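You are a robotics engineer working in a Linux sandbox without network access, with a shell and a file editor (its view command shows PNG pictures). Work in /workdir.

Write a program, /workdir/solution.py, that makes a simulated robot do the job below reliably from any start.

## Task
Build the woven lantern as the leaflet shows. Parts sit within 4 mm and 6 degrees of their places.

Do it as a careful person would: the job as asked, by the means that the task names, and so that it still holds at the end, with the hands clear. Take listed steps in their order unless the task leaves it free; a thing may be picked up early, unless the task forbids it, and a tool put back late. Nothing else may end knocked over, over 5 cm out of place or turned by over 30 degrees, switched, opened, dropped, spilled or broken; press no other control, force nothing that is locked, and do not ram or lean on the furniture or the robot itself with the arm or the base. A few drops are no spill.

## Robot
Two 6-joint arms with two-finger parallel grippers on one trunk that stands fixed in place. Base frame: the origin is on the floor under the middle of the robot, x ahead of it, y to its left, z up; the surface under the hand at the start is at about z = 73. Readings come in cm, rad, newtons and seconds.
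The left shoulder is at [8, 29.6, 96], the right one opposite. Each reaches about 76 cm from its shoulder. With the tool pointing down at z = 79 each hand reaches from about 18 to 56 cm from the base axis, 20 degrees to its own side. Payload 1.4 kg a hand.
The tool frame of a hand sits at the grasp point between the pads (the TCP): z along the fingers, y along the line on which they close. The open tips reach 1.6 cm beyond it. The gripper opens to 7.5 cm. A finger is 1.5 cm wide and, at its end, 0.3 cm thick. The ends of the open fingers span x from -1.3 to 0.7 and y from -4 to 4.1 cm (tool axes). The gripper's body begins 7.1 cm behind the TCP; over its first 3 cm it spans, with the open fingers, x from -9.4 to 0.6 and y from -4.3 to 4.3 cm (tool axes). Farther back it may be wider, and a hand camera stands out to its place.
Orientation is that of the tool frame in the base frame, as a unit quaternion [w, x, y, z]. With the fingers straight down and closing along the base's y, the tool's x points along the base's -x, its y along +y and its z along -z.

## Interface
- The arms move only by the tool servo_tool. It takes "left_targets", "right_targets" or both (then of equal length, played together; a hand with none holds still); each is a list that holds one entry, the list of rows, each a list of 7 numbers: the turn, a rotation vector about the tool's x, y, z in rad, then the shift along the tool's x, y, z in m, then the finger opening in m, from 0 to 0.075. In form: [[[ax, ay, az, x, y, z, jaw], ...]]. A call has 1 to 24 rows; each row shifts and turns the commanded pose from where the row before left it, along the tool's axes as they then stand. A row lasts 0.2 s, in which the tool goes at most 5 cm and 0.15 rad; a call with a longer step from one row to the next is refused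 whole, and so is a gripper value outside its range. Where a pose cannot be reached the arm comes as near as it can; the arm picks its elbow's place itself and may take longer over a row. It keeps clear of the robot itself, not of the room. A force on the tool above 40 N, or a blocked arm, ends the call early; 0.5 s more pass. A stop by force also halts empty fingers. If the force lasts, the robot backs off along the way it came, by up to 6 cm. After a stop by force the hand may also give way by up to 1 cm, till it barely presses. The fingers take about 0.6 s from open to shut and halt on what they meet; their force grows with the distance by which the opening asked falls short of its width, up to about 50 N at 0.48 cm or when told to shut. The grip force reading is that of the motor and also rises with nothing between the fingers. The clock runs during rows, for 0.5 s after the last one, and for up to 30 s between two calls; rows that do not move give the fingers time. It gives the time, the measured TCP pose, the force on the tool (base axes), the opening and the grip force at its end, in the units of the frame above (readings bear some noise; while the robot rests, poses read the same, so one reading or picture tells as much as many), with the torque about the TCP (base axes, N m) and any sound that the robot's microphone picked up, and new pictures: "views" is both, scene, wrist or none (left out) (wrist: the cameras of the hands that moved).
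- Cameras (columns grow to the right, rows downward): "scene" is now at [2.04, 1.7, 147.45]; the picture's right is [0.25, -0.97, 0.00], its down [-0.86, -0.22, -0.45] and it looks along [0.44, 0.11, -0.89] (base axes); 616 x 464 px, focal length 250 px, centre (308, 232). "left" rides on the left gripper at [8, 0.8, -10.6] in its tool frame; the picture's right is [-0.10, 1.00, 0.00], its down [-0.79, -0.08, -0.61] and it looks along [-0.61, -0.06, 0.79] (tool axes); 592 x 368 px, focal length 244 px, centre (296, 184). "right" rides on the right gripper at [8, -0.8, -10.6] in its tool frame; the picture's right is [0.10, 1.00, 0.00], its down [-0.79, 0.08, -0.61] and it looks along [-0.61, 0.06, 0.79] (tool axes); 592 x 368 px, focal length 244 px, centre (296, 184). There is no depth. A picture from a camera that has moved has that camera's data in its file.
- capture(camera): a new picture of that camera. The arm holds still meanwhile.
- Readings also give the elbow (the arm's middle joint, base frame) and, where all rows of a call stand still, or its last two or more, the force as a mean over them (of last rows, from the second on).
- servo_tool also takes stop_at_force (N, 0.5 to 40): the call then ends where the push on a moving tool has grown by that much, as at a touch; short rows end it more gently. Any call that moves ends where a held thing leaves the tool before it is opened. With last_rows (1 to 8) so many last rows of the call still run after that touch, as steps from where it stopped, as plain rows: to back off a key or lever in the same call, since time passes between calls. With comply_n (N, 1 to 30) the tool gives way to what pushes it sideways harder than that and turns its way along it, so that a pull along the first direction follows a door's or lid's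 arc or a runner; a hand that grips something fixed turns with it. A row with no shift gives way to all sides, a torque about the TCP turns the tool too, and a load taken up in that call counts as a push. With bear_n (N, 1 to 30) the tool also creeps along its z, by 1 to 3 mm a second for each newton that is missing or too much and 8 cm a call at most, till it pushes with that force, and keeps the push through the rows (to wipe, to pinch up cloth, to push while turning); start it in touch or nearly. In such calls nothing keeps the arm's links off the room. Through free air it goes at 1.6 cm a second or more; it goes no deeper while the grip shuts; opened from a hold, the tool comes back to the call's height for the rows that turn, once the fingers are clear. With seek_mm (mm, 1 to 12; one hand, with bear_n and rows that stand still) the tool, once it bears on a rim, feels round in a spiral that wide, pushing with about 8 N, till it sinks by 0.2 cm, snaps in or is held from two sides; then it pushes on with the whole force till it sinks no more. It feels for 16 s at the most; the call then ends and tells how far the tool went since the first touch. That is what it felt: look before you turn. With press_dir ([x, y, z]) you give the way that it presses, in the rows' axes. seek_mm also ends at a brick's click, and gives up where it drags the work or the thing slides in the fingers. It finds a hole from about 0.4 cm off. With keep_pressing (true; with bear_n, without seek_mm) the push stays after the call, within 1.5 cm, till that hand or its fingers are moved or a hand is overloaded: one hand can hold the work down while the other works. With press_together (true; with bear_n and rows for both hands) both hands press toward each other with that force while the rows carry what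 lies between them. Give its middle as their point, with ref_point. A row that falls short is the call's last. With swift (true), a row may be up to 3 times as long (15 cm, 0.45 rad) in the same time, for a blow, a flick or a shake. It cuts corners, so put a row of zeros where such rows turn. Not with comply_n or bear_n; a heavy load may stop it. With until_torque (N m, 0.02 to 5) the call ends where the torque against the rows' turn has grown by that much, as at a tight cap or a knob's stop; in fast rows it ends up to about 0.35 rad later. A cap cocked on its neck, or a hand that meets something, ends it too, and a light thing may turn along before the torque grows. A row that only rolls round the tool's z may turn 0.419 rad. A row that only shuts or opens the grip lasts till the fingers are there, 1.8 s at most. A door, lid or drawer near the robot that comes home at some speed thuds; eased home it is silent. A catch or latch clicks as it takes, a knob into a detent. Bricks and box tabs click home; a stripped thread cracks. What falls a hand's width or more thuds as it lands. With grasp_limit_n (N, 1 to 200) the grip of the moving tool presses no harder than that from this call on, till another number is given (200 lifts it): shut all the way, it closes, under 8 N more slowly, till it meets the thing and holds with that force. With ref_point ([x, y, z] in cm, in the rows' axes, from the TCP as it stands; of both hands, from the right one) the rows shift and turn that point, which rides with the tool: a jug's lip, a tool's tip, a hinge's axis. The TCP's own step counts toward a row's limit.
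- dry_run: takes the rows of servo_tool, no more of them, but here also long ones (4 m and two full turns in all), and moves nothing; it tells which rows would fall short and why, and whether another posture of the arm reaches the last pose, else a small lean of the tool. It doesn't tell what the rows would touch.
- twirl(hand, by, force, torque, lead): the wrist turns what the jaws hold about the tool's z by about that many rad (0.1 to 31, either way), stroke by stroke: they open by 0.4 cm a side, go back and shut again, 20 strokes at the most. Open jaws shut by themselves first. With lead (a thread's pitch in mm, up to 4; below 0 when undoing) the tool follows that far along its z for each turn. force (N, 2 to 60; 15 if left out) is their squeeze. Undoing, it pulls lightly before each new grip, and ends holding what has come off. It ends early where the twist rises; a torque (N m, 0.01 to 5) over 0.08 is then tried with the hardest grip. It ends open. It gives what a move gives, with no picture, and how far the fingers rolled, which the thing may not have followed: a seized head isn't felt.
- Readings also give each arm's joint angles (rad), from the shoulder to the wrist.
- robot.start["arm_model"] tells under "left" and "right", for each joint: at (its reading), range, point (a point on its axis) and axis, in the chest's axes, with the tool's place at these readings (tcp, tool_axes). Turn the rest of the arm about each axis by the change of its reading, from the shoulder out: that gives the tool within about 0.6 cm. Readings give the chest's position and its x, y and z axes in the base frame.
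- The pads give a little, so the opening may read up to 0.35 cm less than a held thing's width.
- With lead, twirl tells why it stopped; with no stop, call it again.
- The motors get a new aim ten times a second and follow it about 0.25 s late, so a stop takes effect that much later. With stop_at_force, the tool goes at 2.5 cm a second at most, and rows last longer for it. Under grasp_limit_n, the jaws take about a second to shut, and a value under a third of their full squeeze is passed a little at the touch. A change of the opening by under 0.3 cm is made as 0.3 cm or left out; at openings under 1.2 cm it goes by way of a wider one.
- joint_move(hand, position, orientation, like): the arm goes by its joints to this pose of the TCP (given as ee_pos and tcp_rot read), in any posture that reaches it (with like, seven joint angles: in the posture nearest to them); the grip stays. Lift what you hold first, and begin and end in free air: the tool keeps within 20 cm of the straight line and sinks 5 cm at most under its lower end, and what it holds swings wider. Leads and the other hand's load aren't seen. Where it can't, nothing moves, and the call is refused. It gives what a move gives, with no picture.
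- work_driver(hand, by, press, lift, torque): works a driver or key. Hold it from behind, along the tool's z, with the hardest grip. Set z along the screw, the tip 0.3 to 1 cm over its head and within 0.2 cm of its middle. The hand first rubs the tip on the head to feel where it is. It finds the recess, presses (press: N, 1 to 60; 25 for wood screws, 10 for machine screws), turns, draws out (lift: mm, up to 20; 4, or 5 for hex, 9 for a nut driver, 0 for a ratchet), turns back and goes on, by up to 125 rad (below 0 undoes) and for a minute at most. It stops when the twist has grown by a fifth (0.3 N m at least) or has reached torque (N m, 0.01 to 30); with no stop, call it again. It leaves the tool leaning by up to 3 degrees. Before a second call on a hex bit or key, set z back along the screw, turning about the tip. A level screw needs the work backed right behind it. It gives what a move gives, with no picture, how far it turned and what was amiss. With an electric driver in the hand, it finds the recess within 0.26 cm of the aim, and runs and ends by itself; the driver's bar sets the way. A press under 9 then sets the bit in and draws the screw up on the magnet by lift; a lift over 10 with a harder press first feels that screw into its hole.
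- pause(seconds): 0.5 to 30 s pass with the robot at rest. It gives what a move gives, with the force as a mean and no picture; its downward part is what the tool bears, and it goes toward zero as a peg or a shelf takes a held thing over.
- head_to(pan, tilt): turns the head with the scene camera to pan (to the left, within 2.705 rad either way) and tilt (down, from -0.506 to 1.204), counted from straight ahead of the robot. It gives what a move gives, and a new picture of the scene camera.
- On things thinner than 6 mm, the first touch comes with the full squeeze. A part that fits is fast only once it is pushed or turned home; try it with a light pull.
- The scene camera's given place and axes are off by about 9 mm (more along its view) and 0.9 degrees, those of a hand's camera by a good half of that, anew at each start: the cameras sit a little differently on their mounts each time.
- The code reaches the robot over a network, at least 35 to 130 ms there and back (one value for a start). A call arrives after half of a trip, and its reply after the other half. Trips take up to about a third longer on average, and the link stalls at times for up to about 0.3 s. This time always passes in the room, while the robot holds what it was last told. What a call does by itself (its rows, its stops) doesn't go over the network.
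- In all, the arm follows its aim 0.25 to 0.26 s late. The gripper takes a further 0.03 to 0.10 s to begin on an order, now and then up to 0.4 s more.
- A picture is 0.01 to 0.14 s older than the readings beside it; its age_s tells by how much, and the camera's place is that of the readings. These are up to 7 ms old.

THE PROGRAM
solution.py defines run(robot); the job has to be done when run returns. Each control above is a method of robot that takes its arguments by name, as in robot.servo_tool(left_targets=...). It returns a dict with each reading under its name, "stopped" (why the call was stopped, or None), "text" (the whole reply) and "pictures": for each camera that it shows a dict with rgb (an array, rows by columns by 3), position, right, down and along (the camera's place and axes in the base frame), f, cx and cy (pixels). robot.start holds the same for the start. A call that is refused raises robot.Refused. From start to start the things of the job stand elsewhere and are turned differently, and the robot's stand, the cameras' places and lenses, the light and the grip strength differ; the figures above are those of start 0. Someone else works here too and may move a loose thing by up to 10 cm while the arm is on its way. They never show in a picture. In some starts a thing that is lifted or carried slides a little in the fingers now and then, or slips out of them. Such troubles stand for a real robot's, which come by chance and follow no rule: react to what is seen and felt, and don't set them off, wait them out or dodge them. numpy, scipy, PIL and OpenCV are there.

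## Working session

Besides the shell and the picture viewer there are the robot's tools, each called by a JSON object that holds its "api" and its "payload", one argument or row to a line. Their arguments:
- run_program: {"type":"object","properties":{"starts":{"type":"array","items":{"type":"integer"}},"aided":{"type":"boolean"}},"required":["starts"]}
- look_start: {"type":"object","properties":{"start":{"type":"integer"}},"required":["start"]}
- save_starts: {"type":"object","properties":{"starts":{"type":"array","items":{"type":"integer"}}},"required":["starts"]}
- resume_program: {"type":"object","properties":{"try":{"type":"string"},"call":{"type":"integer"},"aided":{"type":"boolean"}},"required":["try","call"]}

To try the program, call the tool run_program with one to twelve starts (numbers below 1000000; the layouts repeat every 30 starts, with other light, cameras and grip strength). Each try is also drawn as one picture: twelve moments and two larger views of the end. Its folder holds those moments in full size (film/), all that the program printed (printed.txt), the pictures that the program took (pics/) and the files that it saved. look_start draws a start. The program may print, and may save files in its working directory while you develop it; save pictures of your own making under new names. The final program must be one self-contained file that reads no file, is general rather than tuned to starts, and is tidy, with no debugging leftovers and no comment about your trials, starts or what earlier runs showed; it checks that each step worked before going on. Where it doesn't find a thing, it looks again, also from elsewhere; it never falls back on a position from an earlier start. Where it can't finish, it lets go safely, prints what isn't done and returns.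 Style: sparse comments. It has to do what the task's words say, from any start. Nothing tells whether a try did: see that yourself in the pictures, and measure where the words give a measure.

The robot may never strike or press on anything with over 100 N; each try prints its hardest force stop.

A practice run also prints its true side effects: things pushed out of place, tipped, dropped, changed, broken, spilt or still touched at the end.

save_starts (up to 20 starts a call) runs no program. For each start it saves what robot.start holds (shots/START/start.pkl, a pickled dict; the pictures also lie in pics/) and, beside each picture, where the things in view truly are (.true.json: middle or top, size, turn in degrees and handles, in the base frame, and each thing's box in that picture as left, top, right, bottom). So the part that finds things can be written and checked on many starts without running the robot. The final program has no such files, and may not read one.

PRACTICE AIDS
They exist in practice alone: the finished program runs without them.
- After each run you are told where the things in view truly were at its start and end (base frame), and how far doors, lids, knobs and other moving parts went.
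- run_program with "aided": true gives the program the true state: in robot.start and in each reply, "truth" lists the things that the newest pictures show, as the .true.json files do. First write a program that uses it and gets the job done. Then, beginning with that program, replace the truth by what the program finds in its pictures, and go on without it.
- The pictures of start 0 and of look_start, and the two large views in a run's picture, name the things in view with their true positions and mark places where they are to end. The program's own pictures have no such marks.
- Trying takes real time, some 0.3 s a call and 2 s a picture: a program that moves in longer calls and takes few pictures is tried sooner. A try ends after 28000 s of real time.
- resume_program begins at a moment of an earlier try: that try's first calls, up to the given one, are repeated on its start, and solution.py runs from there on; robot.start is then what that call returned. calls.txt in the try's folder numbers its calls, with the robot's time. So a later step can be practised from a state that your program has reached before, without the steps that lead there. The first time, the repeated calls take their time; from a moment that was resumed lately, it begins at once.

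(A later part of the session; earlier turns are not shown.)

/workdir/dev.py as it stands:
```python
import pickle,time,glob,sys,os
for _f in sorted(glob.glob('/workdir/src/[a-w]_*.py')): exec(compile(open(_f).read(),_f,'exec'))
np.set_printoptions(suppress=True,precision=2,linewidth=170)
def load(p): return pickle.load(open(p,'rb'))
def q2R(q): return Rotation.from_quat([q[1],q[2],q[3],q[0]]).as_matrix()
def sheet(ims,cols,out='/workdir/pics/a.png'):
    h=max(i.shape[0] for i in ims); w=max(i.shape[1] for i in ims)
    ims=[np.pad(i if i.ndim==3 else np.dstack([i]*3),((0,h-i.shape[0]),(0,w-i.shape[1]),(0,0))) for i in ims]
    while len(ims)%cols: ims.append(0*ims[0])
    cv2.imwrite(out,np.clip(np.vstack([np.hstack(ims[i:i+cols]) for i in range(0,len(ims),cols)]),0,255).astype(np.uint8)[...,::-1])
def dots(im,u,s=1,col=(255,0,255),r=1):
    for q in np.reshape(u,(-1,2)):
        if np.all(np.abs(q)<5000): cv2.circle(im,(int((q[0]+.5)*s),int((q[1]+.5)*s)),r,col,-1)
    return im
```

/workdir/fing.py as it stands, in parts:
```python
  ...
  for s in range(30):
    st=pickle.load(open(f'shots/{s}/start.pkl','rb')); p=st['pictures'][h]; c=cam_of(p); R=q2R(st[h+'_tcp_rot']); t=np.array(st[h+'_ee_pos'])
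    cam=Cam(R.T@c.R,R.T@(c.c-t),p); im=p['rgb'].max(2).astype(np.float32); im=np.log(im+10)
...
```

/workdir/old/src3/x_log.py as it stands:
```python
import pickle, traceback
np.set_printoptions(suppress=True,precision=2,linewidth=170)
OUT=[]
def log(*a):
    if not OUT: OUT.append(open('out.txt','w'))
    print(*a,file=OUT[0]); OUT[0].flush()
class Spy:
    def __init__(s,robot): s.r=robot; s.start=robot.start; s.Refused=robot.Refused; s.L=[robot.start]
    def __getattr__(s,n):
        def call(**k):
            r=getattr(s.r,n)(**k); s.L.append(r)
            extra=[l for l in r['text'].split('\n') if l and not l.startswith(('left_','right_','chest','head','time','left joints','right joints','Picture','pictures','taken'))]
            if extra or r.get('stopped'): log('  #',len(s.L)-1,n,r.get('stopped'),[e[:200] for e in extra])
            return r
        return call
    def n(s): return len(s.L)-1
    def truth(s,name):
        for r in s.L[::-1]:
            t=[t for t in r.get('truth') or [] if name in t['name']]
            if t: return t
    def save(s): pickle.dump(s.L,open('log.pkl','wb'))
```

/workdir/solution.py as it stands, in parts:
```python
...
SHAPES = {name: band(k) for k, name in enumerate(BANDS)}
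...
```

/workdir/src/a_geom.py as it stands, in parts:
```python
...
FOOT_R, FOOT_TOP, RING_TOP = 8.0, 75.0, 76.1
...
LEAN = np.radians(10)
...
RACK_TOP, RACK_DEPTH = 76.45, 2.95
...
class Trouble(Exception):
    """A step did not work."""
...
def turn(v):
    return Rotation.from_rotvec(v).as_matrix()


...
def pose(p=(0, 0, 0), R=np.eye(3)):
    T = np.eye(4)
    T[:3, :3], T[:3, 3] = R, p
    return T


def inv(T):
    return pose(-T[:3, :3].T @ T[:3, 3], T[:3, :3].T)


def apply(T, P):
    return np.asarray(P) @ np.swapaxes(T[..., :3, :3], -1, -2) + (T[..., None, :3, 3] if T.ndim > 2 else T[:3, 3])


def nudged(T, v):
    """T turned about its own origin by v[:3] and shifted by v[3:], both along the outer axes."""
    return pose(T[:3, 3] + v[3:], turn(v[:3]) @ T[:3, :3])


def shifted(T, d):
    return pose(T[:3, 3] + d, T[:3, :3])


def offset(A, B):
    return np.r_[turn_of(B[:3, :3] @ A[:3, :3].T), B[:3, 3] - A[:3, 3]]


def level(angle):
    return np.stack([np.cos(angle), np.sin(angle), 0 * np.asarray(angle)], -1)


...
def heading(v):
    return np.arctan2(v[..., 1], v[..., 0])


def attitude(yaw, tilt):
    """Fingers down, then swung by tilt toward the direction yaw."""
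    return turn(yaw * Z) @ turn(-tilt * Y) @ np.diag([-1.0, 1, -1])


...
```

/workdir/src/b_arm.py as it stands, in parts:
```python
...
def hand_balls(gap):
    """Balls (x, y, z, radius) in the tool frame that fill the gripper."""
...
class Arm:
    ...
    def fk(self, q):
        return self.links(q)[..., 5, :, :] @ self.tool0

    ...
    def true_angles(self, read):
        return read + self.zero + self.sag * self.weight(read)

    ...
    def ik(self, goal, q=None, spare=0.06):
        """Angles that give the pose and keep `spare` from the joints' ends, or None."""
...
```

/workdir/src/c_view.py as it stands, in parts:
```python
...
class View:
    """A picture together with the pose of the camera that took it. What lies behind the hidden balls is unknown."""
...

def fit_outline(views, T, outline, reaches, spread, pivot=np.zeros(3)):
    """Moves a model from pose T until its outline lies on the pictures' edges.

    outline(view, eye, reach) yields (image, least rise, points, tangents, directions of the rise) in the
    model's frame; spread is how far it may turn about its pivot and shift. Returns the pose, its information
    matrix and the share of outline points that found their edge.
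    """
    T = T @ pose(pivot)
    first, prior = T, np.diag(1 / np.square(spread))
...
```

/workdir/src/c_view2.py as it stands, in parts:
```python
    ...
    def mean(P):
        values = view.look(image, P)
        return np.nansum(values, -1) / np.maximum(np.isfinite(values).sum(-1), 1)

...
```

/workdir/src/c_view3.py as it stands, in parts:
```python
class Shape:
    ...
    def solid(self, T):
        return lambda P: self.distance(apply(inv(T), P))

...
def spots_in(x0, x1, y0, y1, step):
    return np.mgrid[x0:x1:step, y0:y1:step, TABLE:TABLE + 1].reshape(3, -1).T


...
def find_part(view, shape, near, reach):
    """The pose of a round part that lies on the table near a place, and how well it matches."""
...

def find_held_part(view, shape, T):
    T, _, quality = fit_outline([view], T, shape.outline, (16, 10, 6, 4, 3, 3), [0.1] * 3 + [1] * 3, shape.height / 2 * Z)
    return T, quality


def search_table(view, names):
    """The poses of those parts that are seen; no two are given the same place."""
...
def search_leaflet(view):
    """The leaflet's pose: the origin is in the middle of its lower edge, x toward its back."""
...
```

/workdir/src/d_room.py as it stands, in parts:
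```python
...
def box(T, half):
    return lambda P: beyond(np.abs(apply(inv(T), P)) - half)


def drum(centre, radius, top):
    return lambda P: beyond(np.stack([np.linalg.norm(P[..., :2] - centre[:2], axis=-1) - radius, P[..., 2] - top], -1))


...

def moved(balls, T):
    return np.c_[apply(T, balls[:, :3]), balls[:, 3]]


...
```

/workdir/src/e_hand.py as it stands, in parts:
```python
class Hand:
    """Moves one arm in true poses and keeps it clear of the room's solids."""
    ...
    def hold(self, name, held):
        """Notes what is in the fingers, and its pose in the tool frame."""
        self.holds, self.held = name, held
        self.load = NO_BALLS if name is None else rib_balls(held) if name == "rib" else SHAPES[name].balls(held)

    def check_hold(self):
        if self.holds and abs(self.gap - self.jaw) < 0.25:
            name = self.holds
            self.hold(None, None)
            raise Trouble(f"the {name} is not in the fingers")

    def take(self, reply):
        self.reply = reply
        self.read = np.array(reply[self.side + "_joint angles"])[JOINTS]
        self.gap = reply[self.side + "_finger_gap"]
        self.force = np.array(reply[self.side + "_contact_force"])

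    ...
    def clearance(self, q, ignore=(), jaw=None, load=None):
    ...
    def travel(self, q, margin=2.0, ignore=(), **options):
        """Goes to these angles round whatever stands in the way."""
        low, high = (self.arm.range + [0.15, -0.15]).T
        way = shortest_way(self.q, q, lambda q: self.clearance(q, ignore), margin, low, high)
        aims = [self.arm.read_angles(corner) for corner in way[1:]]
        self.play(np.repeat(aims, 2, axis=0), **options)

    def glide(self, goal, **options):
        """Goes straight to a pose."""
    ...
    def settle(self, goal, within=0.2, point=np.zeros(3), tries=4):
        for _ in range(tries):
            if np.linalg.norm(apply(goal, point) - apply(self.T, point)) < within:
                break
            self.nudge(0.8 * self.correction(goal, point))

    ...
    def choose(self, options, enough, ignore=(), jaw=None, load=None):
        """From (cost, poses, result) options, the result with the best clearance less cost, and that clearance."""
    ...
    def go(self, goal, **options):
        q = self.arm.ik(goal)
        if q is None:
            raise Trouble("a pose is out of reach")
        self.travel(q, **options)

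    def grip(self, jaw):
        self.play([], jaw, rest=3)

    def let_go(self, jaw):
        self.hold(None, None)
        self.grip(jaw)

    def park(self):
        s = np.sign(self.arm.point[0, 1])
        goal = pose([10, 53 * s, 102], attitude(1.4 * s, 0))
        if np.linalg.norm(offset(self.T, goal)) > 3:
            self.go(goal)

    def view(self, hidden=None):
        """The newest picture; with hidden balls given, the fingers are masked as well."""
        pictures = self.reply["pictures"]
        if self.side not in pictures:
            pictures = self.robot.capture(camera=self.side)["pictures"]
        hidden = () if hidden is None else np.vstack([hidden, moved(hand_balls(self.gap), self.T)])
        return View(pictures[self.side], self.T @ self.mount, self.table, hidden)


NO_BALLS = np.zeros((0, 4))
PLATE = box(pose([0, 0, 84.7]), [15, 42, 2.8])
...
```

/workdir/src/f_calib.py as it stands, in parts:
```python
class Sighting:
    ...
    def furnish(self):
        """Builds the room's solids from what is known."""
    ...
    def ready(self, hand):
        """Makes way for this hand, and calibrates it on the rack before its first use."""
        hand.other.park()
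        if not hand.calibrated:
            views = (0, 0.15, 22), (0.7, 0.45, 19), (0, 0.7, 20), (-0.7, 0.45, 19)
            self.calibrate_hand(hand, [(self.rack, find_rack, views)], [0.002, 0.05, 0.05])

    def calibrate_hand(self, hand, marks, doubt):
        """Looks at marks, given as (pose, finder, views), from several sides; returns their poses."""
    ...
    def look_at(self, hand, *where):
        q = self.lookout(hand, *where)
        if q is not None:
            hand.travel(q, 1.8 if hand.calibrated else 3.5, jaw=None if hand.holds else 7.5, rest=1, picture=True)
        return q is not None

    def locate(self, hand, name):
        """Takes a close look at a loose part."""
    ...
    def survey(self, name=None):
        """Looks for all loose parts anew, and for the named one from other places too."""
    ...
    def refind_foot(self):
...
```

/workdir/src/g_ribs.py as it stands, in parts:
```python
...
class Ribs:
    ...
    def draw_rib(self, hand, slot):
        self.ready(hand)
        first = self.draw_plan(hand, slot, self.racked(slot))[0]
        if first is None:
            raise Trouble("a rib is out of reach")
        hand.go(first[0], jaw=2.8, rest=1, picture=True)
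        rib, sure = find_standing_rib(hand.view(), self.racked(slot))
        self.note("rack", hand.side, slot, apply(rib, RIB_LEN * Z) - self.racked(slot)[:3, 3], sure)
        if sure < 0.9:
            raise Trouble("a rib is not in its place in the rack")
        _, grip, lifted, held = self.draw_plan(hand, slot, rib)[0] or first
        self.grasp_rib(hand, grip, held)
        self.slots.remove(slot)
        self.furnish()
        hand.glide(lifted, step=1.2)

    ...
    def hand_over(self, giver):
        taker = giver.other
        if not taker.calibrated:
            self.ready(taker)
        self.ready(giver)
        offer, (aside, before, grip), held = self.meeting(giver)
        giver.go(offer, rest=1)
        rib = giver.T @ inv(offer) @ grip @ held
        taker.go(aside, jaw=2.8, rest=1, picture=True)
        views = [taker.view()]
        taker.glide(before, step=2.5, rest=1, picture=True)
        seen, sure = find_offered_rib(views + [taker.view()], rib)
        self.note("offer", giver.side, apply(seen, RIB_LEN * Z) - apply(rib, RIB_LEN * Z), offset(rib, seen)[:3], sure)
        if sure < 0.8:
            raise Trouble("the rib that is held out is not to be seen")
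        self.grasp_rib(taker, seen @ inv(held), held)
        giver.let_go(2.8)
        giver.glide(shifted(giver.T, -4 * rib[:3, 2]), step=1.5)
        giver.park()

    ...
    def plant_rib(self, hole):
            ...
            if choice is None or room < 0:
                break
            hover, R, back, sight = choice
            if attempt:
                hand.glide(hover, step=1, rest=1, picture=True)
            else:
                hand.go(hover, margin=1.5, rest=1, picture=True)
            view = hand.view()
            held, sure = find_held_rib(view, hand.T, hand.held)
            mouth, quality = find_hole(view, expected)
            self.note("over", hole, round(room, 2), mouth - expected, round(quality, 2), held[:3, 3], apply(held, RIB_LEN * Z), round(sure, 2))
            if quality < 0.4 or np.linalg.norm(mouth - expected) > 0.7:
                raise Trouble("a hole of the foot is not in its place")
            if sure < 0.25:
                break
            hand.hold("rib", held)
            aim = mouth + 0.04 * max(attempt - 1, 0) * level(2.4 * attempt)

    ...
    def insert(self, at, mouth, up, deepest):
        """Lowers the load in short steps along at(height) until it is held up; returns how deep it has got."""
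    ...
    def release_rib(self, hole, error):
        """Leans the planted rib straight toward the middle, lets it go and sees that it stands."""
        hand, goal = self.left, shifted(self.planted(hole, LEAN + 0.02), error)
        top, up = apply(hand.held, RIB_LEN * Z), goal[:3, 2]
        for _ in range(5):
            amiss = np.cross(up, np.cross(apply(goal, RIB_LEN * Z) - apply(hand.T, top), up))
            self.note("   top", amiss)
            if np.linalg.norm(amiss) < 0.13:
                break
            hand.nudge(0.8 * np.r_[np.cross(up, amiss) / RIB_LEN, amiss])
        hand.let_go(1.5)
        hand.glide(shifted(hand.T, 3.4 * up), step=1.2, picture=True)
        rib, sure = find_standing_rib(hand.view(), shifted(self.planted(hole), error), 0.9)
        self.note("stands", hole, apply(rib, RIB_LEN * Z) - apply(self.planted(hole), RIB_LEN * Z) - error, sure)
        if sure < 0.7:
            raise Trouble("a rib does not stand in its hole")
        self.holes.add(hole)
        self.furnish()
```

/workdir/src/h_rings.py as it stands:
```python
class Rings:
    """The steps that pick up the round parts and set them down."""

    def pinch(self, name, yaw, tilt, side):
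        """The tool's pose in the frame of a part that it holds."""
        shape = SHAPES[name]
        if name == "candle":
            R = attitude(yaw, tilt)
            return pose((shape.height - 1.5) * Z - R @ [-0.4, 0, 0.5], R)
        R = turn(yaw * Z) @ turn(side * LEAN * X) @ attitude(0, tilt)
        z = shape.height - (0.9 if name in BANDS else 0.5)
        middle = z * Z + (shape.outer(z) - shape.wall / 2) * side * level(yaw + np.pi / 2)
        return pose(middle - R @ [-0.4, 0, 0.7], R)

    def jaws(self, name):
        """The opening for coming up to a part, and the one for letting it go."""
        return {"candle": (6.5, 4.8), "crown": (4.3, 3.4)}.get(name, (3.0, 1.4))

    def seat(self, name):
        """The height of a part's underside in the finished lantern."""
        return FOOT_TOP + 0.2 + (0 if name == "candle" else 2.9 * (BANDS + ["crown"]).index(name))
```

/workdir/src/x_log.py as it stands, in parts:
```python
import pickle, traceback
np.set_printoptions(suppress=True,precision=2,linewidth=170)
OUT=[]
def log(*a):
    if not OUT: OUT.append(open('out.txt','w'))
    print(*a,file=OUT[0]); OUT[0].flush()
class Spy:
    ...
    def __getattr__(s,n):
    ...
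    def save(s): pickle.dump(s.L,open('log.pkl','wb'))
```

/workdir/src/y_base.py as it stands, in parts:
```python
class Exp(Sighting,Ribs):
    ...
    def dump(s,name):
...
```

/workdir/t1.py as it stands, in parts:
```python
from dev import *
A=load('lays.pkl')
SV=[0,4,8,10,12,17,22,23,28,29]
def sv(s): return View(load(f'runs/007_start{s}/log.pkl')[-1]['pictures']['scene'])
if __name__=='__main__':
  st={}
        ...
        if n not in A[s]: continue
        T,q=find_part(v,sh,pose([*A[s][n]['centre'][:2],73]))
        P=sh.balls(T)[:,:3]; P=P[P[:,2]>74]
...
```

```bash
cd /workdir && rm src/h_rings.py && cat > src/h_parts.py <<'E'
def grip_on(name, yaw, tilt, side):
    """The tool's pose in a part's frame: across the candle, spread in the crown's hole, or on a band's wall."""
    shape, R = SHAPES[name], attitude(yaw, tilt)
    if name == "candle":
        return pose((shape.height - 1.5) * Z - R @ [-0.4, 0, 0.5], R)
    if name == "crown":
        return pose((shape.height - 1.3) * Z - R @ [0, 0, 1.6], R)
    R, z = turn(yaw * Z) @ turn(side * LEAN * X) @ attitude(0, tilt), shape.height - 0.9
    wall = z * Z + np.interp(z, *shape.profile.T[::-1]) * side * level(yaw + np.pi / 2)
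    return pose(wall - R @ [-0.4, 0, 0.7], R)


def jaws_for(name):
    """The openings for coming up to a part, for holding it and for letting it go."""
    return {"candle": (6.2, 0, 5.0), "crown": (0.6, 3.2, 0.6)}.get(name, (3.0, 0, 1.4))


def grips_for(name):
    """(cost, tilt, side) of the grips that hold a part well."""
    tilts = [20, 10, 30, 0, 40] if name == "crown" else [20, 10, 30, 0, 40, 50, -15, -30]
    rate = 0.03 if name == "crown" else 0.01
    return [(rate * abs(tilt - 20), np.radians(tilt), side) for tilt in tilts for side in ((1,) if name in ("candle", "crown") else (1, -1))]


class Parts:
    """The steps that pick up the round parts and put them on the foot. The right hand only brings them nearer."""

    def seat(self, name):
        height = 0 if name == "candle" else 0.2 + 2.9 * STACK.index(name)
        return pose(self.foot[:3, 3] + height * Z)

    def lantern(self):
        return ["foot", "ring", *self.placed, *(("rib", hole) for hole in self.holes)]

    def pick_plan(self, hand, name, T, grips):
        """The tool's pose for picking up a part that lies at T, and its clearance."""
        bearing, options = hand.arm.bearing(T[:3, 3]), []
        for (cost, tilt, side), yaw in itertools.product(grips, np.radians(np.arange(-100, 101, 12.5))):
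            tool = T @ grip_on(name, bearing + yaw, tilt, side)
            options.append((cost + 0.4 * abs(yaw), [tool, shifted(tool, 4.5 * Z)], tool))
        return hand.choose(options, 1.3, [name, "table", "arm"], jaws_for(name)[0], NO_BALLS)

    def slide(self, tool):
        """How far above its seat a band has to be let go, so that the hand keeps clear of the ribs."""
        balls, heights = moved(hand_balls(1.4), tool), np.arange(17, 0.1, -0.2)
        balls = balls[np.linalg.norm(balls[:, :2] - self.foot[:2, 3], axis=1) < 7 + balls[:, 3]]
        P = balls[:, :3] + heights[:, None, None] * Z
        room = np.min([(self.solids["rib", hole](P) - balls[:, 3]).min(1) for hole in self.holes], 0)
        return heights[np.minimum.accumulate(room) > 0.3].min(initial=17)

    def put_plan(self, name, held):
        """The part's poses over the lantern and where it is let go, and the clearance."""
        hand, seat, options = self.left, self.seat(name), []
        facing = heading(inv(held)[:3, 1]) - np.pi / 2
        hover = (RING_TOP + 1.4 if name == "candle" else 92.8) - seat[2, 3]
        for yaw in np.radians(np.arange(-90, 91, 7.5)):
            T = seat @ pose(R=turn((hand.arm.bearing(seat[:3, 3]) + yaw - facing) * Z))
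            slide = self.slide(T @ inv(held)) if "band" in name else 0
            poses = shifted(T, hover * Z), shifted(T, slide * Z)
            options.append((0.4 * abs(yaw) + 0.25 * slide, [P @ inv(held) for P in poses], poses))
        return hand.choose(options, 1.3, self.lantern() + ["arm"], jaws_for(name)[2], NO_BALLS)

    def fitting_grips(self, name):
        """The grips with which the left hand can put a part in its place, with the cost of doing so."""
        fitting = []
        for cost, tilt, side in grips_for(name):
            held = inv(grip_on(name, 0, tilt, side))
            poses, room = self.put_plan(name, held)
            spare = self.put_plan(name, held @ pose(-Z, turn(0.05 * Y)))[1] if room > 0.8 else 0
            if spare > 0.5:
                fitting.append((cost + 0.25 * (poses[1][2, 3] - self.seat(name)[2, 3]), tilt, side))
        return fitting

    def carrier(self, name, fitting):
        """Which hand takes a part, the tool's pose for it, and whether it can go on to the lantern."""
        tool, room = self.pick_plan(self.left, name, self.at[name], fitting)
        if room > 0.8:
            return self.left, tool, True
        plans = [(hand, *self.pick_plan(hand, name, self.at[name], grips_for(name))) for hand in self.hands]
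        hand, other_tool, other_room = max(plans, key=lambda plan: min(plan[2], 1.3) - 0.01 * np.linalg.norm(plan[0].arm.point[0] - self.at[name][:3, 3]))
        if room > max(other_room - 0.2, 0.2):
            return self.left, tool, True
        if other_room < 0.1:
            raise Trouble(f"the {name} is out of reach")
        return hand, other_tool, False

    def fetch(self, name):
        """Ends with the part in the left hand; one that lies awkwardly is first set down nearer."""
        if name not in self.at:
            self.survey(name)
        fitting = self.fitting_grips(name)
        for _ in range(4):
            hand = self.carrier(name, fitting)[0]
            self.ready(hand)
            self.locate(hand, name)
            chosen, tool, onward = self.carrier(name, fitting)
            self.ready(chosen)
            self.pick(chosen, name, tool)
            if onward:
                return
            self.set_down(chosen, fitting)
        raise Trouble(f"the {name} cannot be brought in reach")

    def pick(self, hand, name, tool):
        wide, tight, _ = jaws_for(name)
        hand.go(shifted(tool, 4.5 * Z), jaw=wide, rest=1, picture=True)
        T, score = find_part(hand.view(NO_BALLS), SHAPES[name], self.at[name], 2)
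        self.note("pick", hand.side, name, offset(self.at[name], T)[3:], round(score, 2), np.degrees(heading(tool[:3, 1]) - np.pi / 2), np.degrees(np.arcsin(-tool[2, 0])))
        if score < 0.4:
            raise Trouble(f"the {name} is not under the hand")
        tool = shifted(tool, offset(self.at[name], T)[3:])
        if np.linalg.norm(offset(hand.T, tool)[3:5]) > 0.4:
            hand.glide(shifted(tool, 3.5 * Z), step=1.5)
        hand.glide(tool, step=1.5)
        hand.settle(tool, 0.2)
        hand.grip(tight)
        hand.hold(name, inv(hand.T) @ T)
        hand.check_hold()
        del self.at[name]
        self.furnish()
        hand.glide(shifted(hand.T, 4.5 * Z), step=1.5, rest=1, picture=True)
        self.see_load(hand)

    def see_load(self, hand):
        T, quality = find_held_part(hand.view(NO_BALLS), SHAPES[hand.holds], hand.T @ hand.held)
        self.note("held", hand.holds, hand.gap, offset(hand.T @ hand.held, T), round(quality, 2))
        if quality > 0.3:
            hand.hold(hand.holds, inv(hand.T) @ T)

    def free_spots(self, hand, radius):
        """Bare places on the table, the handiest first."""
        spots = spots_in(24, 52, -28, 60, 3)
        solids = [drum(T[:3, 3], SHAPES[name].radius, 80) for name, T in self.at.items()]
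        solids += [self.solids[name] for name in ("foot", "block", "leaflet")]
        spots = spots[np.min([solid(spots + Z) for solid in solids], 0) > radius + 2.5]
        far = lambda hand: np.linalg.norm(spots[:, :2] - hand.arm.point[0, :2], axis=1)
        return spots[np.argsort(np.abs(far(self.left) - 40) + np.maximum(far(hand) - 45, 0) + 0.5 * np.abs(spots[:, 0] - 32))]

    def set_down(self, hand, fitting=None):
        """Sets a part on the table, where the left hand can take it with a fitting grip."""
        name, facing = hand.holds, heading(inv(hand.held)[:3, 1]) - np.pi / 2
        for spot in self.free_spots(hand, SHAPES[name].radius)[:40]:
            options = []
            for yaw in np.radians(np.arange(-90, 91, 15)):
                tool = pose(spot + 0.25 * Z, turn((hand.arm.bearing(spot) + yaw - facing) * Z)) @ inv(hand.held)
                options.append((0.4 * abs(yaw), [tool, shifted(tool, 4.5 * Z)], tool))
            tool, room = hand.choose(options, 1.5, ["table"], jaws_for(name)[2], NO_BALLS)
            if room > 1 and (not fitting or self.pick_plan(self.left, name, pose(spot), fitting)[1] > 1.2):
                break
        else:
            raise Trouble(f"there is no place to set the {name} down")
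        self.note("set down", hand.side, name, spot)
        hand.go(shifted(tool, 4.5 * Z), rest=1, picture=True)
        before = hand.held
        self.see_load(hand)
        tool = upright_like(tool @ before, tool @ hand.held) @ inv(hand.held)
        hand.glide(tool, step=1.2)
        hand.settle(tool, 0.2, hand.held[:3, 3])
        hand.let_go(jaws_for(name)[2])
        hand.glide(shifted(hand.T, 4.5 * Z), step=1.5)
        self.at[name] = pose(spot)
        self.furnish()

    def hover(self, name):
        """Brings the load over its place and sees how it lies in the fingers; returns where it is let go."""
        hand = self.left
        self.ready(hand)
        for move in (hand.go, hand.glide):
            poses, room = self.put_plan(name, hand.held)
            if room < 0.2:
                raise Trouble(f"the {name} lies badly in the fingers")
            before = hand.held
            move(poses[0] @ inv(hand.held), rest=1, picture=True)
            self.see_load(hand)
            if np.linalg.norm(offset(before, hand.held) * [7, 7, 7, 1, 1, 1]) < 0.5:
                break
        return poses[1]

    def add_candle(self):
        hand, shape = self.left, SHAPES["candle"]
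        self.fetch("candle")
        seat = self.hover("candle")
        for attempt in range(6):
            view = hand.view(np.vstack([moved([[0, 0, z, 2.0] for z in (0.5, 2, 3.5, 5)], hand.T @ hand.held)]))
            foot, _, quality = fit_outline([view], self.foot, foot_outline, (8, 5, 3, 2), [0.01] * 3 + [0.5] * 3)
            self.note("ring", offset(self.foot, foot), round(quality, 2))
            if quality < 0.4:
                raise Trouble("the foot is not in its place")
            mouth = apply(foot, (RING_TOP - FOOT_TOP) * Z) + 0.04 * max(attempt - 1, 0) * level(2.4 * attempt)
            at = lambda height: pose(mouth + height * Z, seat[:3, :3]) @ inv(hand.held)
            if self.insert(at, mouth, Z, 1.4) > 0.6:
                break
            hand.glide(at(1.4), step=0.7, rest=1, picture=True)
            self.see_load(hand)
        else:
            raise Trouble("the candle does not go into the ring")
        hand.let_go(jaws_for("candle")[2])
        hand.glide(shifted(hand.T, 5 * Z), step=1.5, rest=1, picture=True)
        T, quality = find_held_part(hand.view(NO_BALLS), shape, self.seat("candle"))
        self.note("candle", offset(self.seat("candle"), T), round(quality, 2))
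        if quality < 0.3 or np.linalg.norm(offset(self.seat("candle"), T)[3:]) > 0.8:
            raise Trouble("the candle does not stand in the ring")
        self.placed.append("candle")
        self.furnish()

    def add_ring(self, name):
        """Lowers a band or the crown over the ribs as far as the hand can follow, and lets it go."""
        hand = self.left
        if name not in self.placed:
            self.fetch(name)
            low = self.hover(name)
            self.note("slide", name, low[2, 3] - self.seat(name)[2, 3])
            hand.glide(low @ inv(hand.held), step=1.5)
            hand.settle(low @ inv(hand.held), 0.1, hand.held[:3, 3], 6)
            self.note("off", apply(hand.T, hand.held[:3, 3]) - low[:3, 3])
            hand.let_go(jaws_for(name)[2])
            hand.glide(shifted(hand.T, (94.5 - low[2, 3]) * Z), step=2)
            self.placed.append(name)
            self.furnish()
        self.true_up([name])

    def true_up(self, names):
        for yaw in (0.8, -0.8):
            self.look_at(self.left, self.seat(names[-1])[:3, 3] / 2 + self.foot[:3, 3] / 2, yaw, 0.5, 19, self.lantern())
            self.note("stack view", names)


def upright_like(T, other):
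    """The pose T, turned about its z as the other pose is."""
    return T @ pose(R=turn(offset(T, other)[2] * Z))


E
sed -i 's/^def moved(balls, T):/def moved(balls, T):\n    balls = np.asarray(balls)/' src/d_room.py
python3 - <<'E'
p='/workdir/src/h_parts.py'; s=open(p).read()
s=s.replace("""        before = hand.held
        self.see_load(hand)
        tool = upright_like(tool @ before, tool @ hand.held) @ inv(hand.held)
""","""        place = tool @ hand.held
        self.see_load(hand)
        tool = place @ inv(hand.held)
""").replace("np.vstack([moved([[0, 0, z, 2.0] for z in (0.5, 2, 3.5, 5)], hand.T @ hand.held)])","moved([[0, 0, z, 2.0] for z in (0.5, 2, 3.5, 5)], hand.T @ hand.held)")
s=s[:s.index('def upright_like')]
open(p,'w').write(s)
E
cat > src/i_job.py <<'E'
class Job(Sighting, Ribs, Parts):
    def __init__(self, robot):
        self.robot = robot
        self.solids = {"things": box(pose([60, 0, 80]), [45, 70, 12]), "leaflet": box(pose([70, 20, 85]), [15, 40, 15])}
        self.hands = self.left, self.right = Hand(robot, "left", self.solids), Hand(robot, "right", self.solids)
        self.left.other, self.right.other = self.right, self.left
        self.at, self.slots, self.holes, self.placed = {}, set(range(8)), set(), []
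        self.good_grip = True

    def build(self):
        self.attempt(self.get_bearings)
        self.attempt(self.add_candle)
        while len(self.holes) < 8:
            self.attempt(self.add_rib)
        for name in STACK:
            self.attempt(self.add_ring, name)
        self.attempt(self.true_up, STACK)

    def attempt(self, step, *args):
        for left in range(5, -1, -1):
            try:
                if left < 5:
                    self.recover()
                return step(*args)
            except (Trouble, self.robot.Refused) as trouble:
                self.note("TROUBLE", step.__name__, trouble)
                if not left:
                    raise Trouble(str(trouble)) from None

    def recover(self):
        """Backs off, and finds out anew where everything is."""
        for hand in self.hands:
            hand.rise()
        if self.left.calibrated:
            for hand in self.hands:
                if hand.holds in SHAPES:
                    self.set_down(hand)
            self.survey()
            self.refind_foot()

    def withdraw(self):
        for hand in self.hands:
            try:
                hand.rise()
                if hand.holds:
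                    self.set_down(hand)
                hand.park()
            except (Trouble, self.robot.Refused) as trouble:
                print(f"The {hand.side} hand could not be drawn back: {trouble}.")


def run(robot):
    job = Job(robot)
    try:
        job.build()
        print("The lantern is built.")
    except Trouble as trouble:
        missing = [name for name in ["candle"] + STACK if name not in job.placed]
        print(f"Not finished: {trouble}. Ribs missing: {8 - len(job.holes)}; parts missing: {', '.join(missing) or 'none'}.")
    job.withdraw()
E
python3 - <<'E'
p='/workdir/src/e_hand.py'; s=open(p).read()
s=s.replace("    def park(self):","""    def rise(self):
        goal = shifted(self.T, 4 * Z)
        if goal[2, 3] < 98 and self.arm.ik(goal, self.q, 0.01) is not None:
            self.glide(goal, step=1.5)

    def park(self):""")
open(p,'w').write(s)
E
cat > fake.py <<'E'
# kinematic dry run of the whole job on true layouts
import sys
from dev import *
import dev
A=load('lays.pkl'); G=dev.__dict__
LEAF=load('leaf.pkl')
class Rb:
    Refused=KeyError
def trial(s,verbose=False,edit=None):
    rb=Rb(); rb.start=load(f'shots/{s}/start.pkl'); a=A[s]; ev=[]; worst=[9]
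    def note(self,*x):
        if verbose: print(*x)
        if x[0]=='TROUBLE': ev.append('!%s'%x[2])
        if x[0]=='set down': ev.append('ferry-%s-%s(%d,%d)'%(x[1][0],x[2][:4],*x[3][:2]))
        if x[0]=='offer': ev.append('H')
        if x[0]=='slide': ev.append('%.1f'%x[2])
        if x[0]=='over' and x[2]<0.5: ev.append('tight%.1f'%x[2])
        if x[0]=='pick' and (abs(x[6]-20)>15): ev.append('%s:t%d'%(x[2][:4],x[6]))
    Job.note=note
    def play(self,aims,jaw=None,**k):
        if jaw is not None: self.jaw=jaw; self.gap={0:.6,3.2:2.5}.get(jaw,jaw)
        if len(aims): self.read=self.aim=np.array(aims[-1])
    Hand.play=play; Hand.view=lambda s,h=None:None
    G['find_part']=lambda v,sh,T,r:(T,1); G['find_held_part']=lambda v,sh,T:(T,1); G['find_standing_rib']=lambda v,T,r=0:(T,2)
    G['find_held_rib']=lambda v,t,h:(h,1); G['find_hole']=lambda v,h:(h,1); G['find_offered_rib']=lambda v,T:(T,2); G['fit_outline']=lambda v,T,*x:(T,0,1)
    def cal(self,hand,marks,doubt):
        n=0
        for T,_,views in marks:
            for v in views: n+=not self.look_at(hand,T[:3,3],*v)
        if n: ev.append('nolook%d'%n)
        hand.calibrated=True; return [m[0] for m in marks]
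    Job.calibrate_hand=cal
    def bear(self):
        for h in self.hands: h.park()
        self.foot=pose([*a['foot']['centre'][:2],75],turn(np.radians(a['foot']['yaw'])*Z)); self.rack=pose([*a['ribs'].mean(0),RACK_TOP]); self.leaflet=LEAF[s]
        self.at={n:pose([*(a[n]['centre'][:2] if n in a else (26,68)),73]) for n in list(SHAPES)[1:]}
        if edit: edit(self)
        self.furnish()
        self.calibrate_hand(self.left,[(self.foot,0,((0, 0, 17), (0.7, 0.35, 14), (0, 0.6, 16), (-0.7, 0.35, 14))),(self.rack,0,((0, 0.3, 20), (0.5, 0.6, 19)))],0)
    Job.get_bearings=bear
    def rec(self): raise SystemError
    Job.recover=rec
    t=time.time(); J=Job(rb)
    try: J.build()
    except SystemError: ev.append('FAIL holes=%d placed=%d'%(len(J.holes),len(J.placed)))
    out=' '.join(ev)
    for k in range(8,1,-1): out=out.replace('H '*k,'H%d '%k)
    print(s,out,'%ds'%(time.time()-t),flush=True); return J
if __name__=='__main__':
    for s in sys.argv[1:]: trial(int(s.strip('v')),'v' in s)
E
cat > t3.py <<'E'
from t1 import *
out={}
for s in range(30):
    v=sv(s) if s in SV else View(load(f'shots/{s}/start.pkl')['pictures']['scene'])
    T=search_leaflet(v)
    f=search_table(v,['foot']); d=np.r_[A[s]['foot']['centre'][:2]-f['foot'][:2,3],0] if 'foot' in f else np.zeros(3)
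    if np.linalg.norm(d)>4: d*=0
    out[s]=None if T is None else shifted(T,d); print(s,None if T is None else (*out[s][:2,3].round().astype(int).tolist(),round(np.degrees(heading(T[:3,0])))),end='; ')
pickle.dump(out,open('leaf.pkl','wb'))
E
python3 t3.py
```

```text
0 (58, 27, 9); 1 (67, 24, 3); 2 (63, 14, -5); 3 (55, 11, -2); 4 (63, 13, 2); 5 (60, 30, -6); 6 (53, 28, 28); 7 (62, 13, 1); 8 (55, 30, -15); 9 (54, 41, 32); 10 (56, 23, 1); 11 (61, 31, 1); 12 (63, 22, 0); 13 (59, 17, 3); 14 (68, 50, 29); 15 (59, 29, -2); 16 (59, 3, -2); 17 (57, 12, -5); 18 (65, 16, 1); 19 (63, 26, 11); 20 (58, 19, 10); 21 (64, 21, -3); 22 (60, 18, 2); 23 (66, 18, 0); 24 (66, 16, -2); 25 (63, 9, -7); 26 (61, 20, 0); 27 (63, 19, 9); 28 (63, 21, 6); 29 (59, 27, 3); 
```

```bash
cd /workdir && python3 - <<'E'
from dev import *
o=load('leaf.pkl')
o[6]=pose([57,20,73]); o[9]=pose([63,22,73]); o[14]=pose([58,20,73])
pickle.dump(o,open('leaf.pkl','wb'))
E
export OMP_NUM_THREADS=1 OPENBLAS_NUM_THREADS=1; (timeout 550 python3 fake.py 0 4 > /tmp/a.txt 2>&1 & timeout 550 python3 fake.py 23 8 > /tmp/b.txt 2>&1; wait); tail -n 12 /tmp/a.txt /tmp/b.txt
```

```text
==> /tmp/a.txt <==
0 cand:t40 tight0.5 tight0.5 9.2 7.0 5.2 narr:t39 3.0 1.4 0.0 34s
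4 cand:t40 ferry-r-cand(27,-4) H7 tight0.4 9.2 7.0 ferry-r-stri(33,-7) 5.4 narr:t39 3.4 1.6 0.0 60s

==> /tmp/b.txt <==
23 H7 tight0.5 !a pose is out of reach FAIL holes=6 placed=1 20s
8 cand:t-29 H tight0.3 9.2 7.0 5.4 3.4 2.0 0.0 31s
```

```bash
cd /workdir
cat > fakeall.sh <<'E'
export OMP_NUM_THREADS=1 OPENBLAS_NUM_THREADS=1
echo "$@" | tr ' ' '\n' | xargs -P2 -n1 python3 fake.py 2>&1 | sort -n > /tmp/all.txt
E
timeout 575 bash fakeall.sh 1 2 3 5 6 7 9 10 11 12 13 14 15 16 17 18 19 20 ; cat /tmp/all.txt
```

```text
1 cand:t50 H3 tight0.5 H tight0.5 H tight0.4 9.2 7.2 5.4 3.4 1.4 ferry-r-crow(33,-1) 0.0 58s
2 H3 tight0.4 9.2 7.0 stri:t39 4.8 3.0 red :t0 1.4 !a pose is out of reach FAIL holes=8 placed=5 44s
3 H3 9.2 7.4 5.4 3.4 1.4 0.0 48s
5 cand:t-29 H tight0.5 9.2 7.4 5.4 3.4 1.6 0.0 46s
6 H5 9.2 7.4 stri:t48 5.0 3.4 red :t-14 1.4 0.0 55s
7 tight0.4 H tight0.4 9.2 7.0 stri:t39 4.8 3.2 2.0 0.0 41s
9 H5 tight0.5 H2 tight0.3 9.2 7.2 ferry-r-stri(24,-25) 5.2 3.4 red :t0 1.6 0.0 58s
10 H3 tight0.4 9.2 7.0 5.4 3.4 red :t-14 1.2 ferry-r-crow(30,-1) 0.0 48s
11 H tight0.3 blac:t-29 7.0 7.2 stri:t48 4.8 3.4 1.8 0.0 42s
12 cand:t40 ferry-r-cand(33,2) H4 tight0.5 H tight0.5 9.2 7.4 stri:t39 5.2 3.4 1.6 0.0 55s
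13 H5 tight0.4 9.2 7.2 stri:t39 5.0 3.4 1.4 0.0 50s
14 cand:t-29 H3 tight0.4 H tight0.4 H tight0.4 9.2 7.0 ferry-r-stri(27,-22) 5.4 3.4 1.4 0.0 54s
15 cand:t-29 H tight0.5 9.2 7.4 5.4 3.4 1.6 0.0 37s
16 H5 tight0.3 blac:t39 8.4 7.2 5.4 3.4 1.4 0.0 45s
17 H3 9.2 7.4 ferry-r-stri(27,-7) 5.4 3.0 1.4 0.0 47s
18 H5 9.2 7.4 stri:t48 5.0 3.4 1.4 0.0 42s
19 !a pose is out of reach FAIL holes=0 placed=0 0s
20 !a pose is out of reach FAIL holes=0 placed=0 0s
```

```bash
cd /workdir && timeout 575 bash fakeall.sh 21 22 24 25 26 27 28 29; cat /tmp/all.txt
```

```text
21 H2 tight0.5 H tight0.3 blac:t-29 7.0 7.2 stri:t48 4.8 3.4 1.8 0.0 42s
22 cand:t-29 tight0.3 blac:t48 8.0 7.2 5.4 3.2 1.6 0.0 45s
24 H2 tight0.5 H tight0.3 blac:t48 8.0 7.2 stri:t48 4.8 3.4 red :t0 1.6 !a pose is out of reach FAIL holes=8 placed=5 50s
25 H3 tight0.5 H tight0.5 H tight0.4 9.2 7.0 stri:t48 5.0 3.4 1.4 0.0 52s
26 H tight0.4 9.2 7.2 5.4 3.4 1.4 0.0 37s
27 H2 tight0.5 H 9.2 7.4 stri:t39 4.8 3.2 1.6 0.0 41s
28 H3 9.2 7.0 5.4 3.0 1.6 0.0 38s
29 !a pose is out of reach FAIL holes=0 placed=0 0s
```

```bash
cd /workdir && cat > sub.py <<'E'
def sub(p,*pairs):
    p='/workdir/src/'+p; s=open(p).read()
    for a,b in pairs:
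        assert s.count(a)==1,(p,s.count(a),a[:70]); s=s.replace(a,b)
    open(p,'w').write(s)
def between(p,a,b,new):
    p='/workdir/src/'+p; s=open(p).read(); i=s.index(a); j=s.index(b,i+1) if b else len(s)
    open(p,'w').write(s[:i]+new+s[j:])
E
python3 - <<'E'
from sub import *
between('e_hand.py','    def rise(self):','    def view(','''    def rise(self, shift, **options):
        """Backs off by a shift; at the end of the arm's reach the fingers swing outward as they go."""
        axis = np.cross(level(self.arm.bearing(self.T[:3, 3])), Z)
        for swing in (0, 0.05, 0.1, 0.2, 0.3):
            goal = nudged(self.T, np.r_[swing * axis, shift])
            if self.arm.ik(goal, self.q, 0.03) is not None:
                return self.glide(goal, step=1.5, **options)

    def park(self):
        if np.abs(self.read - PARKED).max() > 0.1:
            self.travel(self.arm.true_angles(PARKED))

''')
sub('e_hand.py',("NO_BALLS = ","PARKED = np.array([-1.4, -0.15, 1.85, 1.3, 1.57, 0])\nNO_BALLS = "))
sub('g_ribs.py',("hand.glide(shifted(hand.T, 3.4 * up), step=1.2, picture=True)","hand.rise(3.4 * up, rest=1, picture=True)"),("giver.glide(shifted(giver.T, -4 * rib[:3, 2]), step=1.5)","giver.rise(-4 * rib[:3, 2])"))
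sub('h_parts.py',("hand.glide(shifted(hand.T, 4.5 * Z), step=1.5, rest=1, picture=True)","hand.rise(4.5 * Z, rest=1, picture=True)"),
("hand.glide(shifted(hand.T, 4.5 * Z), step=1.5)\n","hand.rise(4.5 * Z)\n"),("hand.glide(shifted(hand.T, 5 * Z), step=1.5, rest=1, picture=True)","hand.rise(5.5 * Z, rest=1, picture=True)"),
("hand.glide(shifted(hand.T, (94.5 - low[2, 3]) * Z), step=2)","hand.rise((93.5 - low[2, 3]) * Z)"))
sub('i_job.py',("            hand.rise()\n        if self","            hand.rise(4 * Z)\n        if self"),("                hand.rise()\n","                hand.rise(4 * Z)\n"))
from dev import *
class Rb: pass
for s in(0,19,20):
  rb=Rb(); rb.start=load(f'shots/{s}/start.pkl')
  for side,sg in(('left',1),('right',-1)):
    H=Hand(rb,side,{}); T=H.arm.fk(PARKED); print(s,side,H.arm.ik(pose([10,53*sg,101],attitude(1.4*sg,0))),T[:3,3],T[:3,2],H.arm.range[0],H.arm.point[0])
E
python3 fake.py 23v | tail -5
```

```text
0 left [-1.4   0.02  1.68  1.43  1.57  0.  ] [  9.8   51.84 100.51] [ 0.02  0.14 -0.99] [-2.58  3.02] [ 6.01 30.01 91.93]
0 right [-1.4   0.03  1.68  1.43  1.57  0.  ] [  9.79 -51.83 100.51] [ 0.02 -0.14 -0.99] [-2.58  3.02] [  6.01 -29.99  91.93]
19 left [-1.4   0.02  1.68  1.44  1.57  0.  ] [  9.77  51.84 100.46] [ 0.02  0.14 -0.99] [-2.58  3.02] [ 5.99 30.01 91.89]
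19 right [-1.4   0.03  1.68  1.44  1.57  0.  ] [  9.77 -51.83 100.47] [ 0.02 -0.14 -0.99] [-2.58  3.02] [  5.99 -29.99  91.89]
20 left [-1.4   0.02  1.68  1.44  1.57  0.  ] [  9.76  51.84 100.46] [ 0.02  0.14 -0.99] [-2.58  3.02] [ 5.98 30.01 91.89]
20 right [-1.4   0.03  1.68  1.44  1.57  0.  ] [  9.76 -51.82 100.46] [ 0.02 -0.14 -0.99] [-2.58  3.02] [  5.98 -29.99  91.89]
stack view ['crown']
stack view ['crown']
stack view ['black band', 'wide openwork band', 'striped band', 'narrow openwork band', 'red band', 'crown']
stack view ['black band', 'wide openwork band', 'striped band', 'narrow openwork band', 'red band', 'crown']
23 H7 tight0.5 H 9.4 7.4 ferry-r-stri(24,-19) 5.4 3.2 1.4 0.0 53s
```

```bash
cd /workdir && sed -i 's/^PARKED = .*/PARKED = np.array([-1.4, 0.02, 1.68, 1.4, 1.57, 0])/' src/e_hand.py && ls runs/017_start0 runs/017_start0/pics | head -30 && cat > src/y_base.py <<'E'
import os
final_run=run
def note(s,*a): log(s.robot.n(),*a)
Job.note=note
_attempt=Job.attempt
def attempt(s,step,*args):
    n=s.robot.n()
    if s.skip and step.__name__ in('get_bearings',) or step.__name__=='add_candle' and 'candle' in s.placed or s.skip and step.__name__=='add_ring' and args[0] in s.placed: return
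    d={k:v for k,v in s.__dict__.items() if k not in('robot','solids','left','right','hands','skip')}
    for h in s.hands: d[h.side]={k:v for k,v in h.__dict__.items() if k not in('robot','solids','other','reply')}; d[h.side]['arm']=h.arm.__dict__
    STATES[n]=pickle.dumps(d); log(n,'STEP',step.__name__,*[a for a in args if isinstance(a,str)])
    return _attempt(s,step,*args)
Job.attempt=attempt; Job.skip=False; STATES={}
_init=Job.__init__
def init(s,robot):
    if RESUME:
        old=pickle.load(open('/workdir/runs/%s/log.pkl'%RESUME[0],'rb'))[:RESUME[1]+1]; now=robot.start; robot.start=old[0]; robot.L=old
        _init(s,robot); STATES.update({k:v for k,v in pickle.load(open('/workdir/runs/%s/states.pkl'%RESUME[0],'rb')).items() if k<=RESUME[1]})
        d=pickle.loads(STATES[RESUME[1]])
        for h in s.hands:
            e=d.pop(h.side); h.arm.__dict__.update(e.pop('arm')); h.__dict__.update(e); h.take(now)
        s.__dict__.update(d); s.skip=True; s.furnish()
    else: _init(s,robot)
Job.__init__=init
def run(robot):
    robot=Spy(robot)
    try: final_run(robot)
    except Exception: log(traceback.format_exc()); print('EXC')
    robot.save(); pickle.dump(STATES,open('states.pkl','wb'))
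E
cat > build.py <<'E'
# build.py final | dev [TRY CALL] [extra.py]
import glob,sys,re
src=''.join(open(f).read() for f in sorted(glob.glob('/workdir/src/[a-w]_*.py')))
a=sys.argv[1:]
if a[0]=='final': src=re.sub(r'(?m)^ *self\.note\(.*\n','',src)
else:
    ex=[x for x in a[1:] if x.endswith('.py')]; a=[x for x in a if x not in ex]
    src+='RESUME=%r\n'%((a[1],int(a[2])) if len(a)>1 else None,)+''.join(open('/workdir/src/'+f).read() for f in ['x_log.py','y_base.py']+ex)
open('/workdir/solution.py','w').write(src.rstrip()+'\n')
E
python3 build.py dev
```

```text
runs/017_start0:
calls.txt
film
film.png
log.pkl
out.txt
pics
printed.txt
solution.py
state.pkl

runs/017_start0/pics:
266_left.json
266_left.png
267_left.json
267_left.png
272_left.json
272_left.png
273_left.json
273_left.png
276_left.json
276_left.png
278_left.json
278_left.png
279_left.json
279_left.png
281_left.json
281_left.png
282_left.json
282_left.png
```

{"api": "run_program", "payload": {
  "starts": [4,8],
  "aided": true
}}

```text
start 4: the program ran to its end; ended at 148 s after 47 calls; force stops 0; side effects: none; picture: runs/019_start4/film.png
truly, at the start (base frame, cm): drilled lantern foot middle [43.9, 13.6, 74.5], turned 177.0 degrees; battery candle middle [64.5, -13.1, 76.3], turned 53.0 degrees; cane rib middle [45.5, -6.7, 82.5], turned 90.0 degrees; cane rib middle [45.5, -10.9, 82.5], turned 90.0 degrees; cane rib middle [45.5, -15.1, 82.5], turned 90.0 degrees; cane rib middle [45.5, -19.3, 82.5], turned 90.0 degrees; cane rib middle [50.5, -6.7, 82.5], turned 90.0 degrees; cane rib middle [50.5, -10.9, 82.5], turned 90.0 degrees; cane rib middle [50.5, -15.1, 82.5], turned 90.0 degrees; cane rib middle [50.5, -19.3, 82.5], turned 90.0 degrees; black lantern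 band middle [37.0, 52.9, 74.5], turned 107.0 degrees; wide openwork band middle [49.0, 33.3, 74.5], turned -62.0 degrees; striped lantern band middle [34.9, -34.2, 74.5], turned 117.0 degrees; narrow openwork band middle [67.1, 49.8, 74.5], turned -167.0 degrees; red lantern band middle [27.5, 24.6, 74.5], turned -100.0 degrees; black lantern crown middle [27.8, 5.7, 74.3], turned -160.0 degrees
truly, at the end (base frame, cm): drilled lantern foot middle [43.9, 13.6, 74.5], turned 177.0 degrees; battery candle middle [64.5, -13.1, 76.3], turned 53.0 degrees; cane rib middle [45.5, -6.7, 82.5], turned 90.0 degrees; cane rib middle [45.5, -10.9, 82.5], turned 90.0 degrees; cane rib middle [45.5, -15.1, 82.5], turned 90.0 degrees; cane rib middle [45.5, -19.3, 82.5], turned 90.0 degrees; cane rib middle [50.5, -6.7, 82.5], turned 90.0 degrees; cane rib middle [50.5, -10.9, 82.5], turned 90.0 degrees; cane rib middle [50.5, -15.1, 82.5], turned 90.0 degrees; cane rib middle [50.5, -19.3, 82.5], turned 90.0 degrees; black lantern band middle [37.0, 52.9, 74.5], turned 107.0 degrees; wide openwork band middle [49.0, 33.3, 74.5], turned -62.0 degrees; striped lantern band middle [34.9, -34.2, 74.5], turned 117.0 degrees; narrow openwork band middle [67.1, 49.8, 74.5], turned -167.0 degrees; red lantern band middle [27.5, 24.6, 74.5], turned -100.0 degrees; black lantern crown middle [27.8, 5.7, 74.3], turned -160.0 degrees
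Not finished: the right arm was held up. Ribs missing: 8; parts missing: candle, black band, wide openwork band, striped band, narrow openwork band, red band, crown.

start 8: the program ran to its end; ended at 82 s after 30 calls; force stops 0; side effects: none; picture: runs/019_start8/film.png
truly, at the start (base frame, cm): drilled lantern foot middle [35.2, 22.2, 74.5], turned 162.0 degrees; battery candle middle [17.9, 13.0, 76.3], turned 82.0 degrees; cane rib middle [40.5, 3.3, 82.5], turned 90.0 degrees; cane rib middle [40.5, -0.9, 82.5], turned 90.0 degrees; cane rib middle [40.5, -5.1, 82.5], turned 90.0 degrees; cane rib middle [40.5, -9.3, 82.5], turned 90.0 degrees; cane rib middle [45.5, 3.3, 82.5], turned 90.0 degrees; cane rib middle [45.5, -0.9, 82.5], turned 90.0 degrees; cane rib middle [45.5, -5.1, 82.5], turned 90.0 degrees; cane rib middle [45.5, -9.3, 82.5], turned 90.0 degrees; black lantern band middle [33.1, 60.5, 74.5], turned 15.0 degrees; wide openwork band middle [38.7, 41.8, 74.5], turned 101.0 degrees; striped lantern band middle [30.3, -22.2, 74.5], turned 91.0 degrees; narrow openwork band middle [53.0, 61.3, 74.5], turned 154.0 degrees; red lantern band middle [22.3, 39.1, 74.5], turned -178.0 degrees; black lantern crown middle [26.3, -4.2, 74.3], turned -54.0 degrees
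truly, at the end (base frame, cm): drilled lantern foot middle [35.2, 22.2, 74.5], turned 162.0 degrees; battery candle middle [17.9, 13.0, 76.3], turned 82.0 degrees; cane rib middle [40.5, 3.3, 82.5], turned 90.0 degrees; cane rib middle [40.5, -0.9, 82.5], turned 90.0 degrees; cane rib middle [40.5, -5.1, 82.5], turned 90.0 degrees; cane rib middle [40.5, -9.3, 82.5], turned 90.0 degrees; cane rib middle [45.5, 3.3, 82.5], turned 90.0 degrees; cane rib middle [45.5, -0.9, 82.5], turned 90.0 degrees; cane rib middle [45.5, -5.1, 82.5], turned 90.0 degrees; cane rib middle [45.5, -9.3, 82.5], turned 90.0 degrees; black lantern band middle [33.1, 60.5, 74.5], turned 15.0 degrees; wide openwork band middle [38.7, 41.8, 74.5], turned 101.0 degrees; striped lantern band middle [30.3, -22.2, 74.5], turned 91.0 degrees; narrow openwork band middle [53.0, 61.3, 74.5], turned 154.0 degrees; red lantern band middle [22.3, 39.1, 74.5], turned -178.0 degrees; black lantern crown middle [26.3, -4.2, 74.3], turned -54.0 degrees
Not finished: the right arm was held up. Ribs missing: 8; parts missing: candle, black band, wide openwork band, striped band, narrow openwork band, red band, crown.
```

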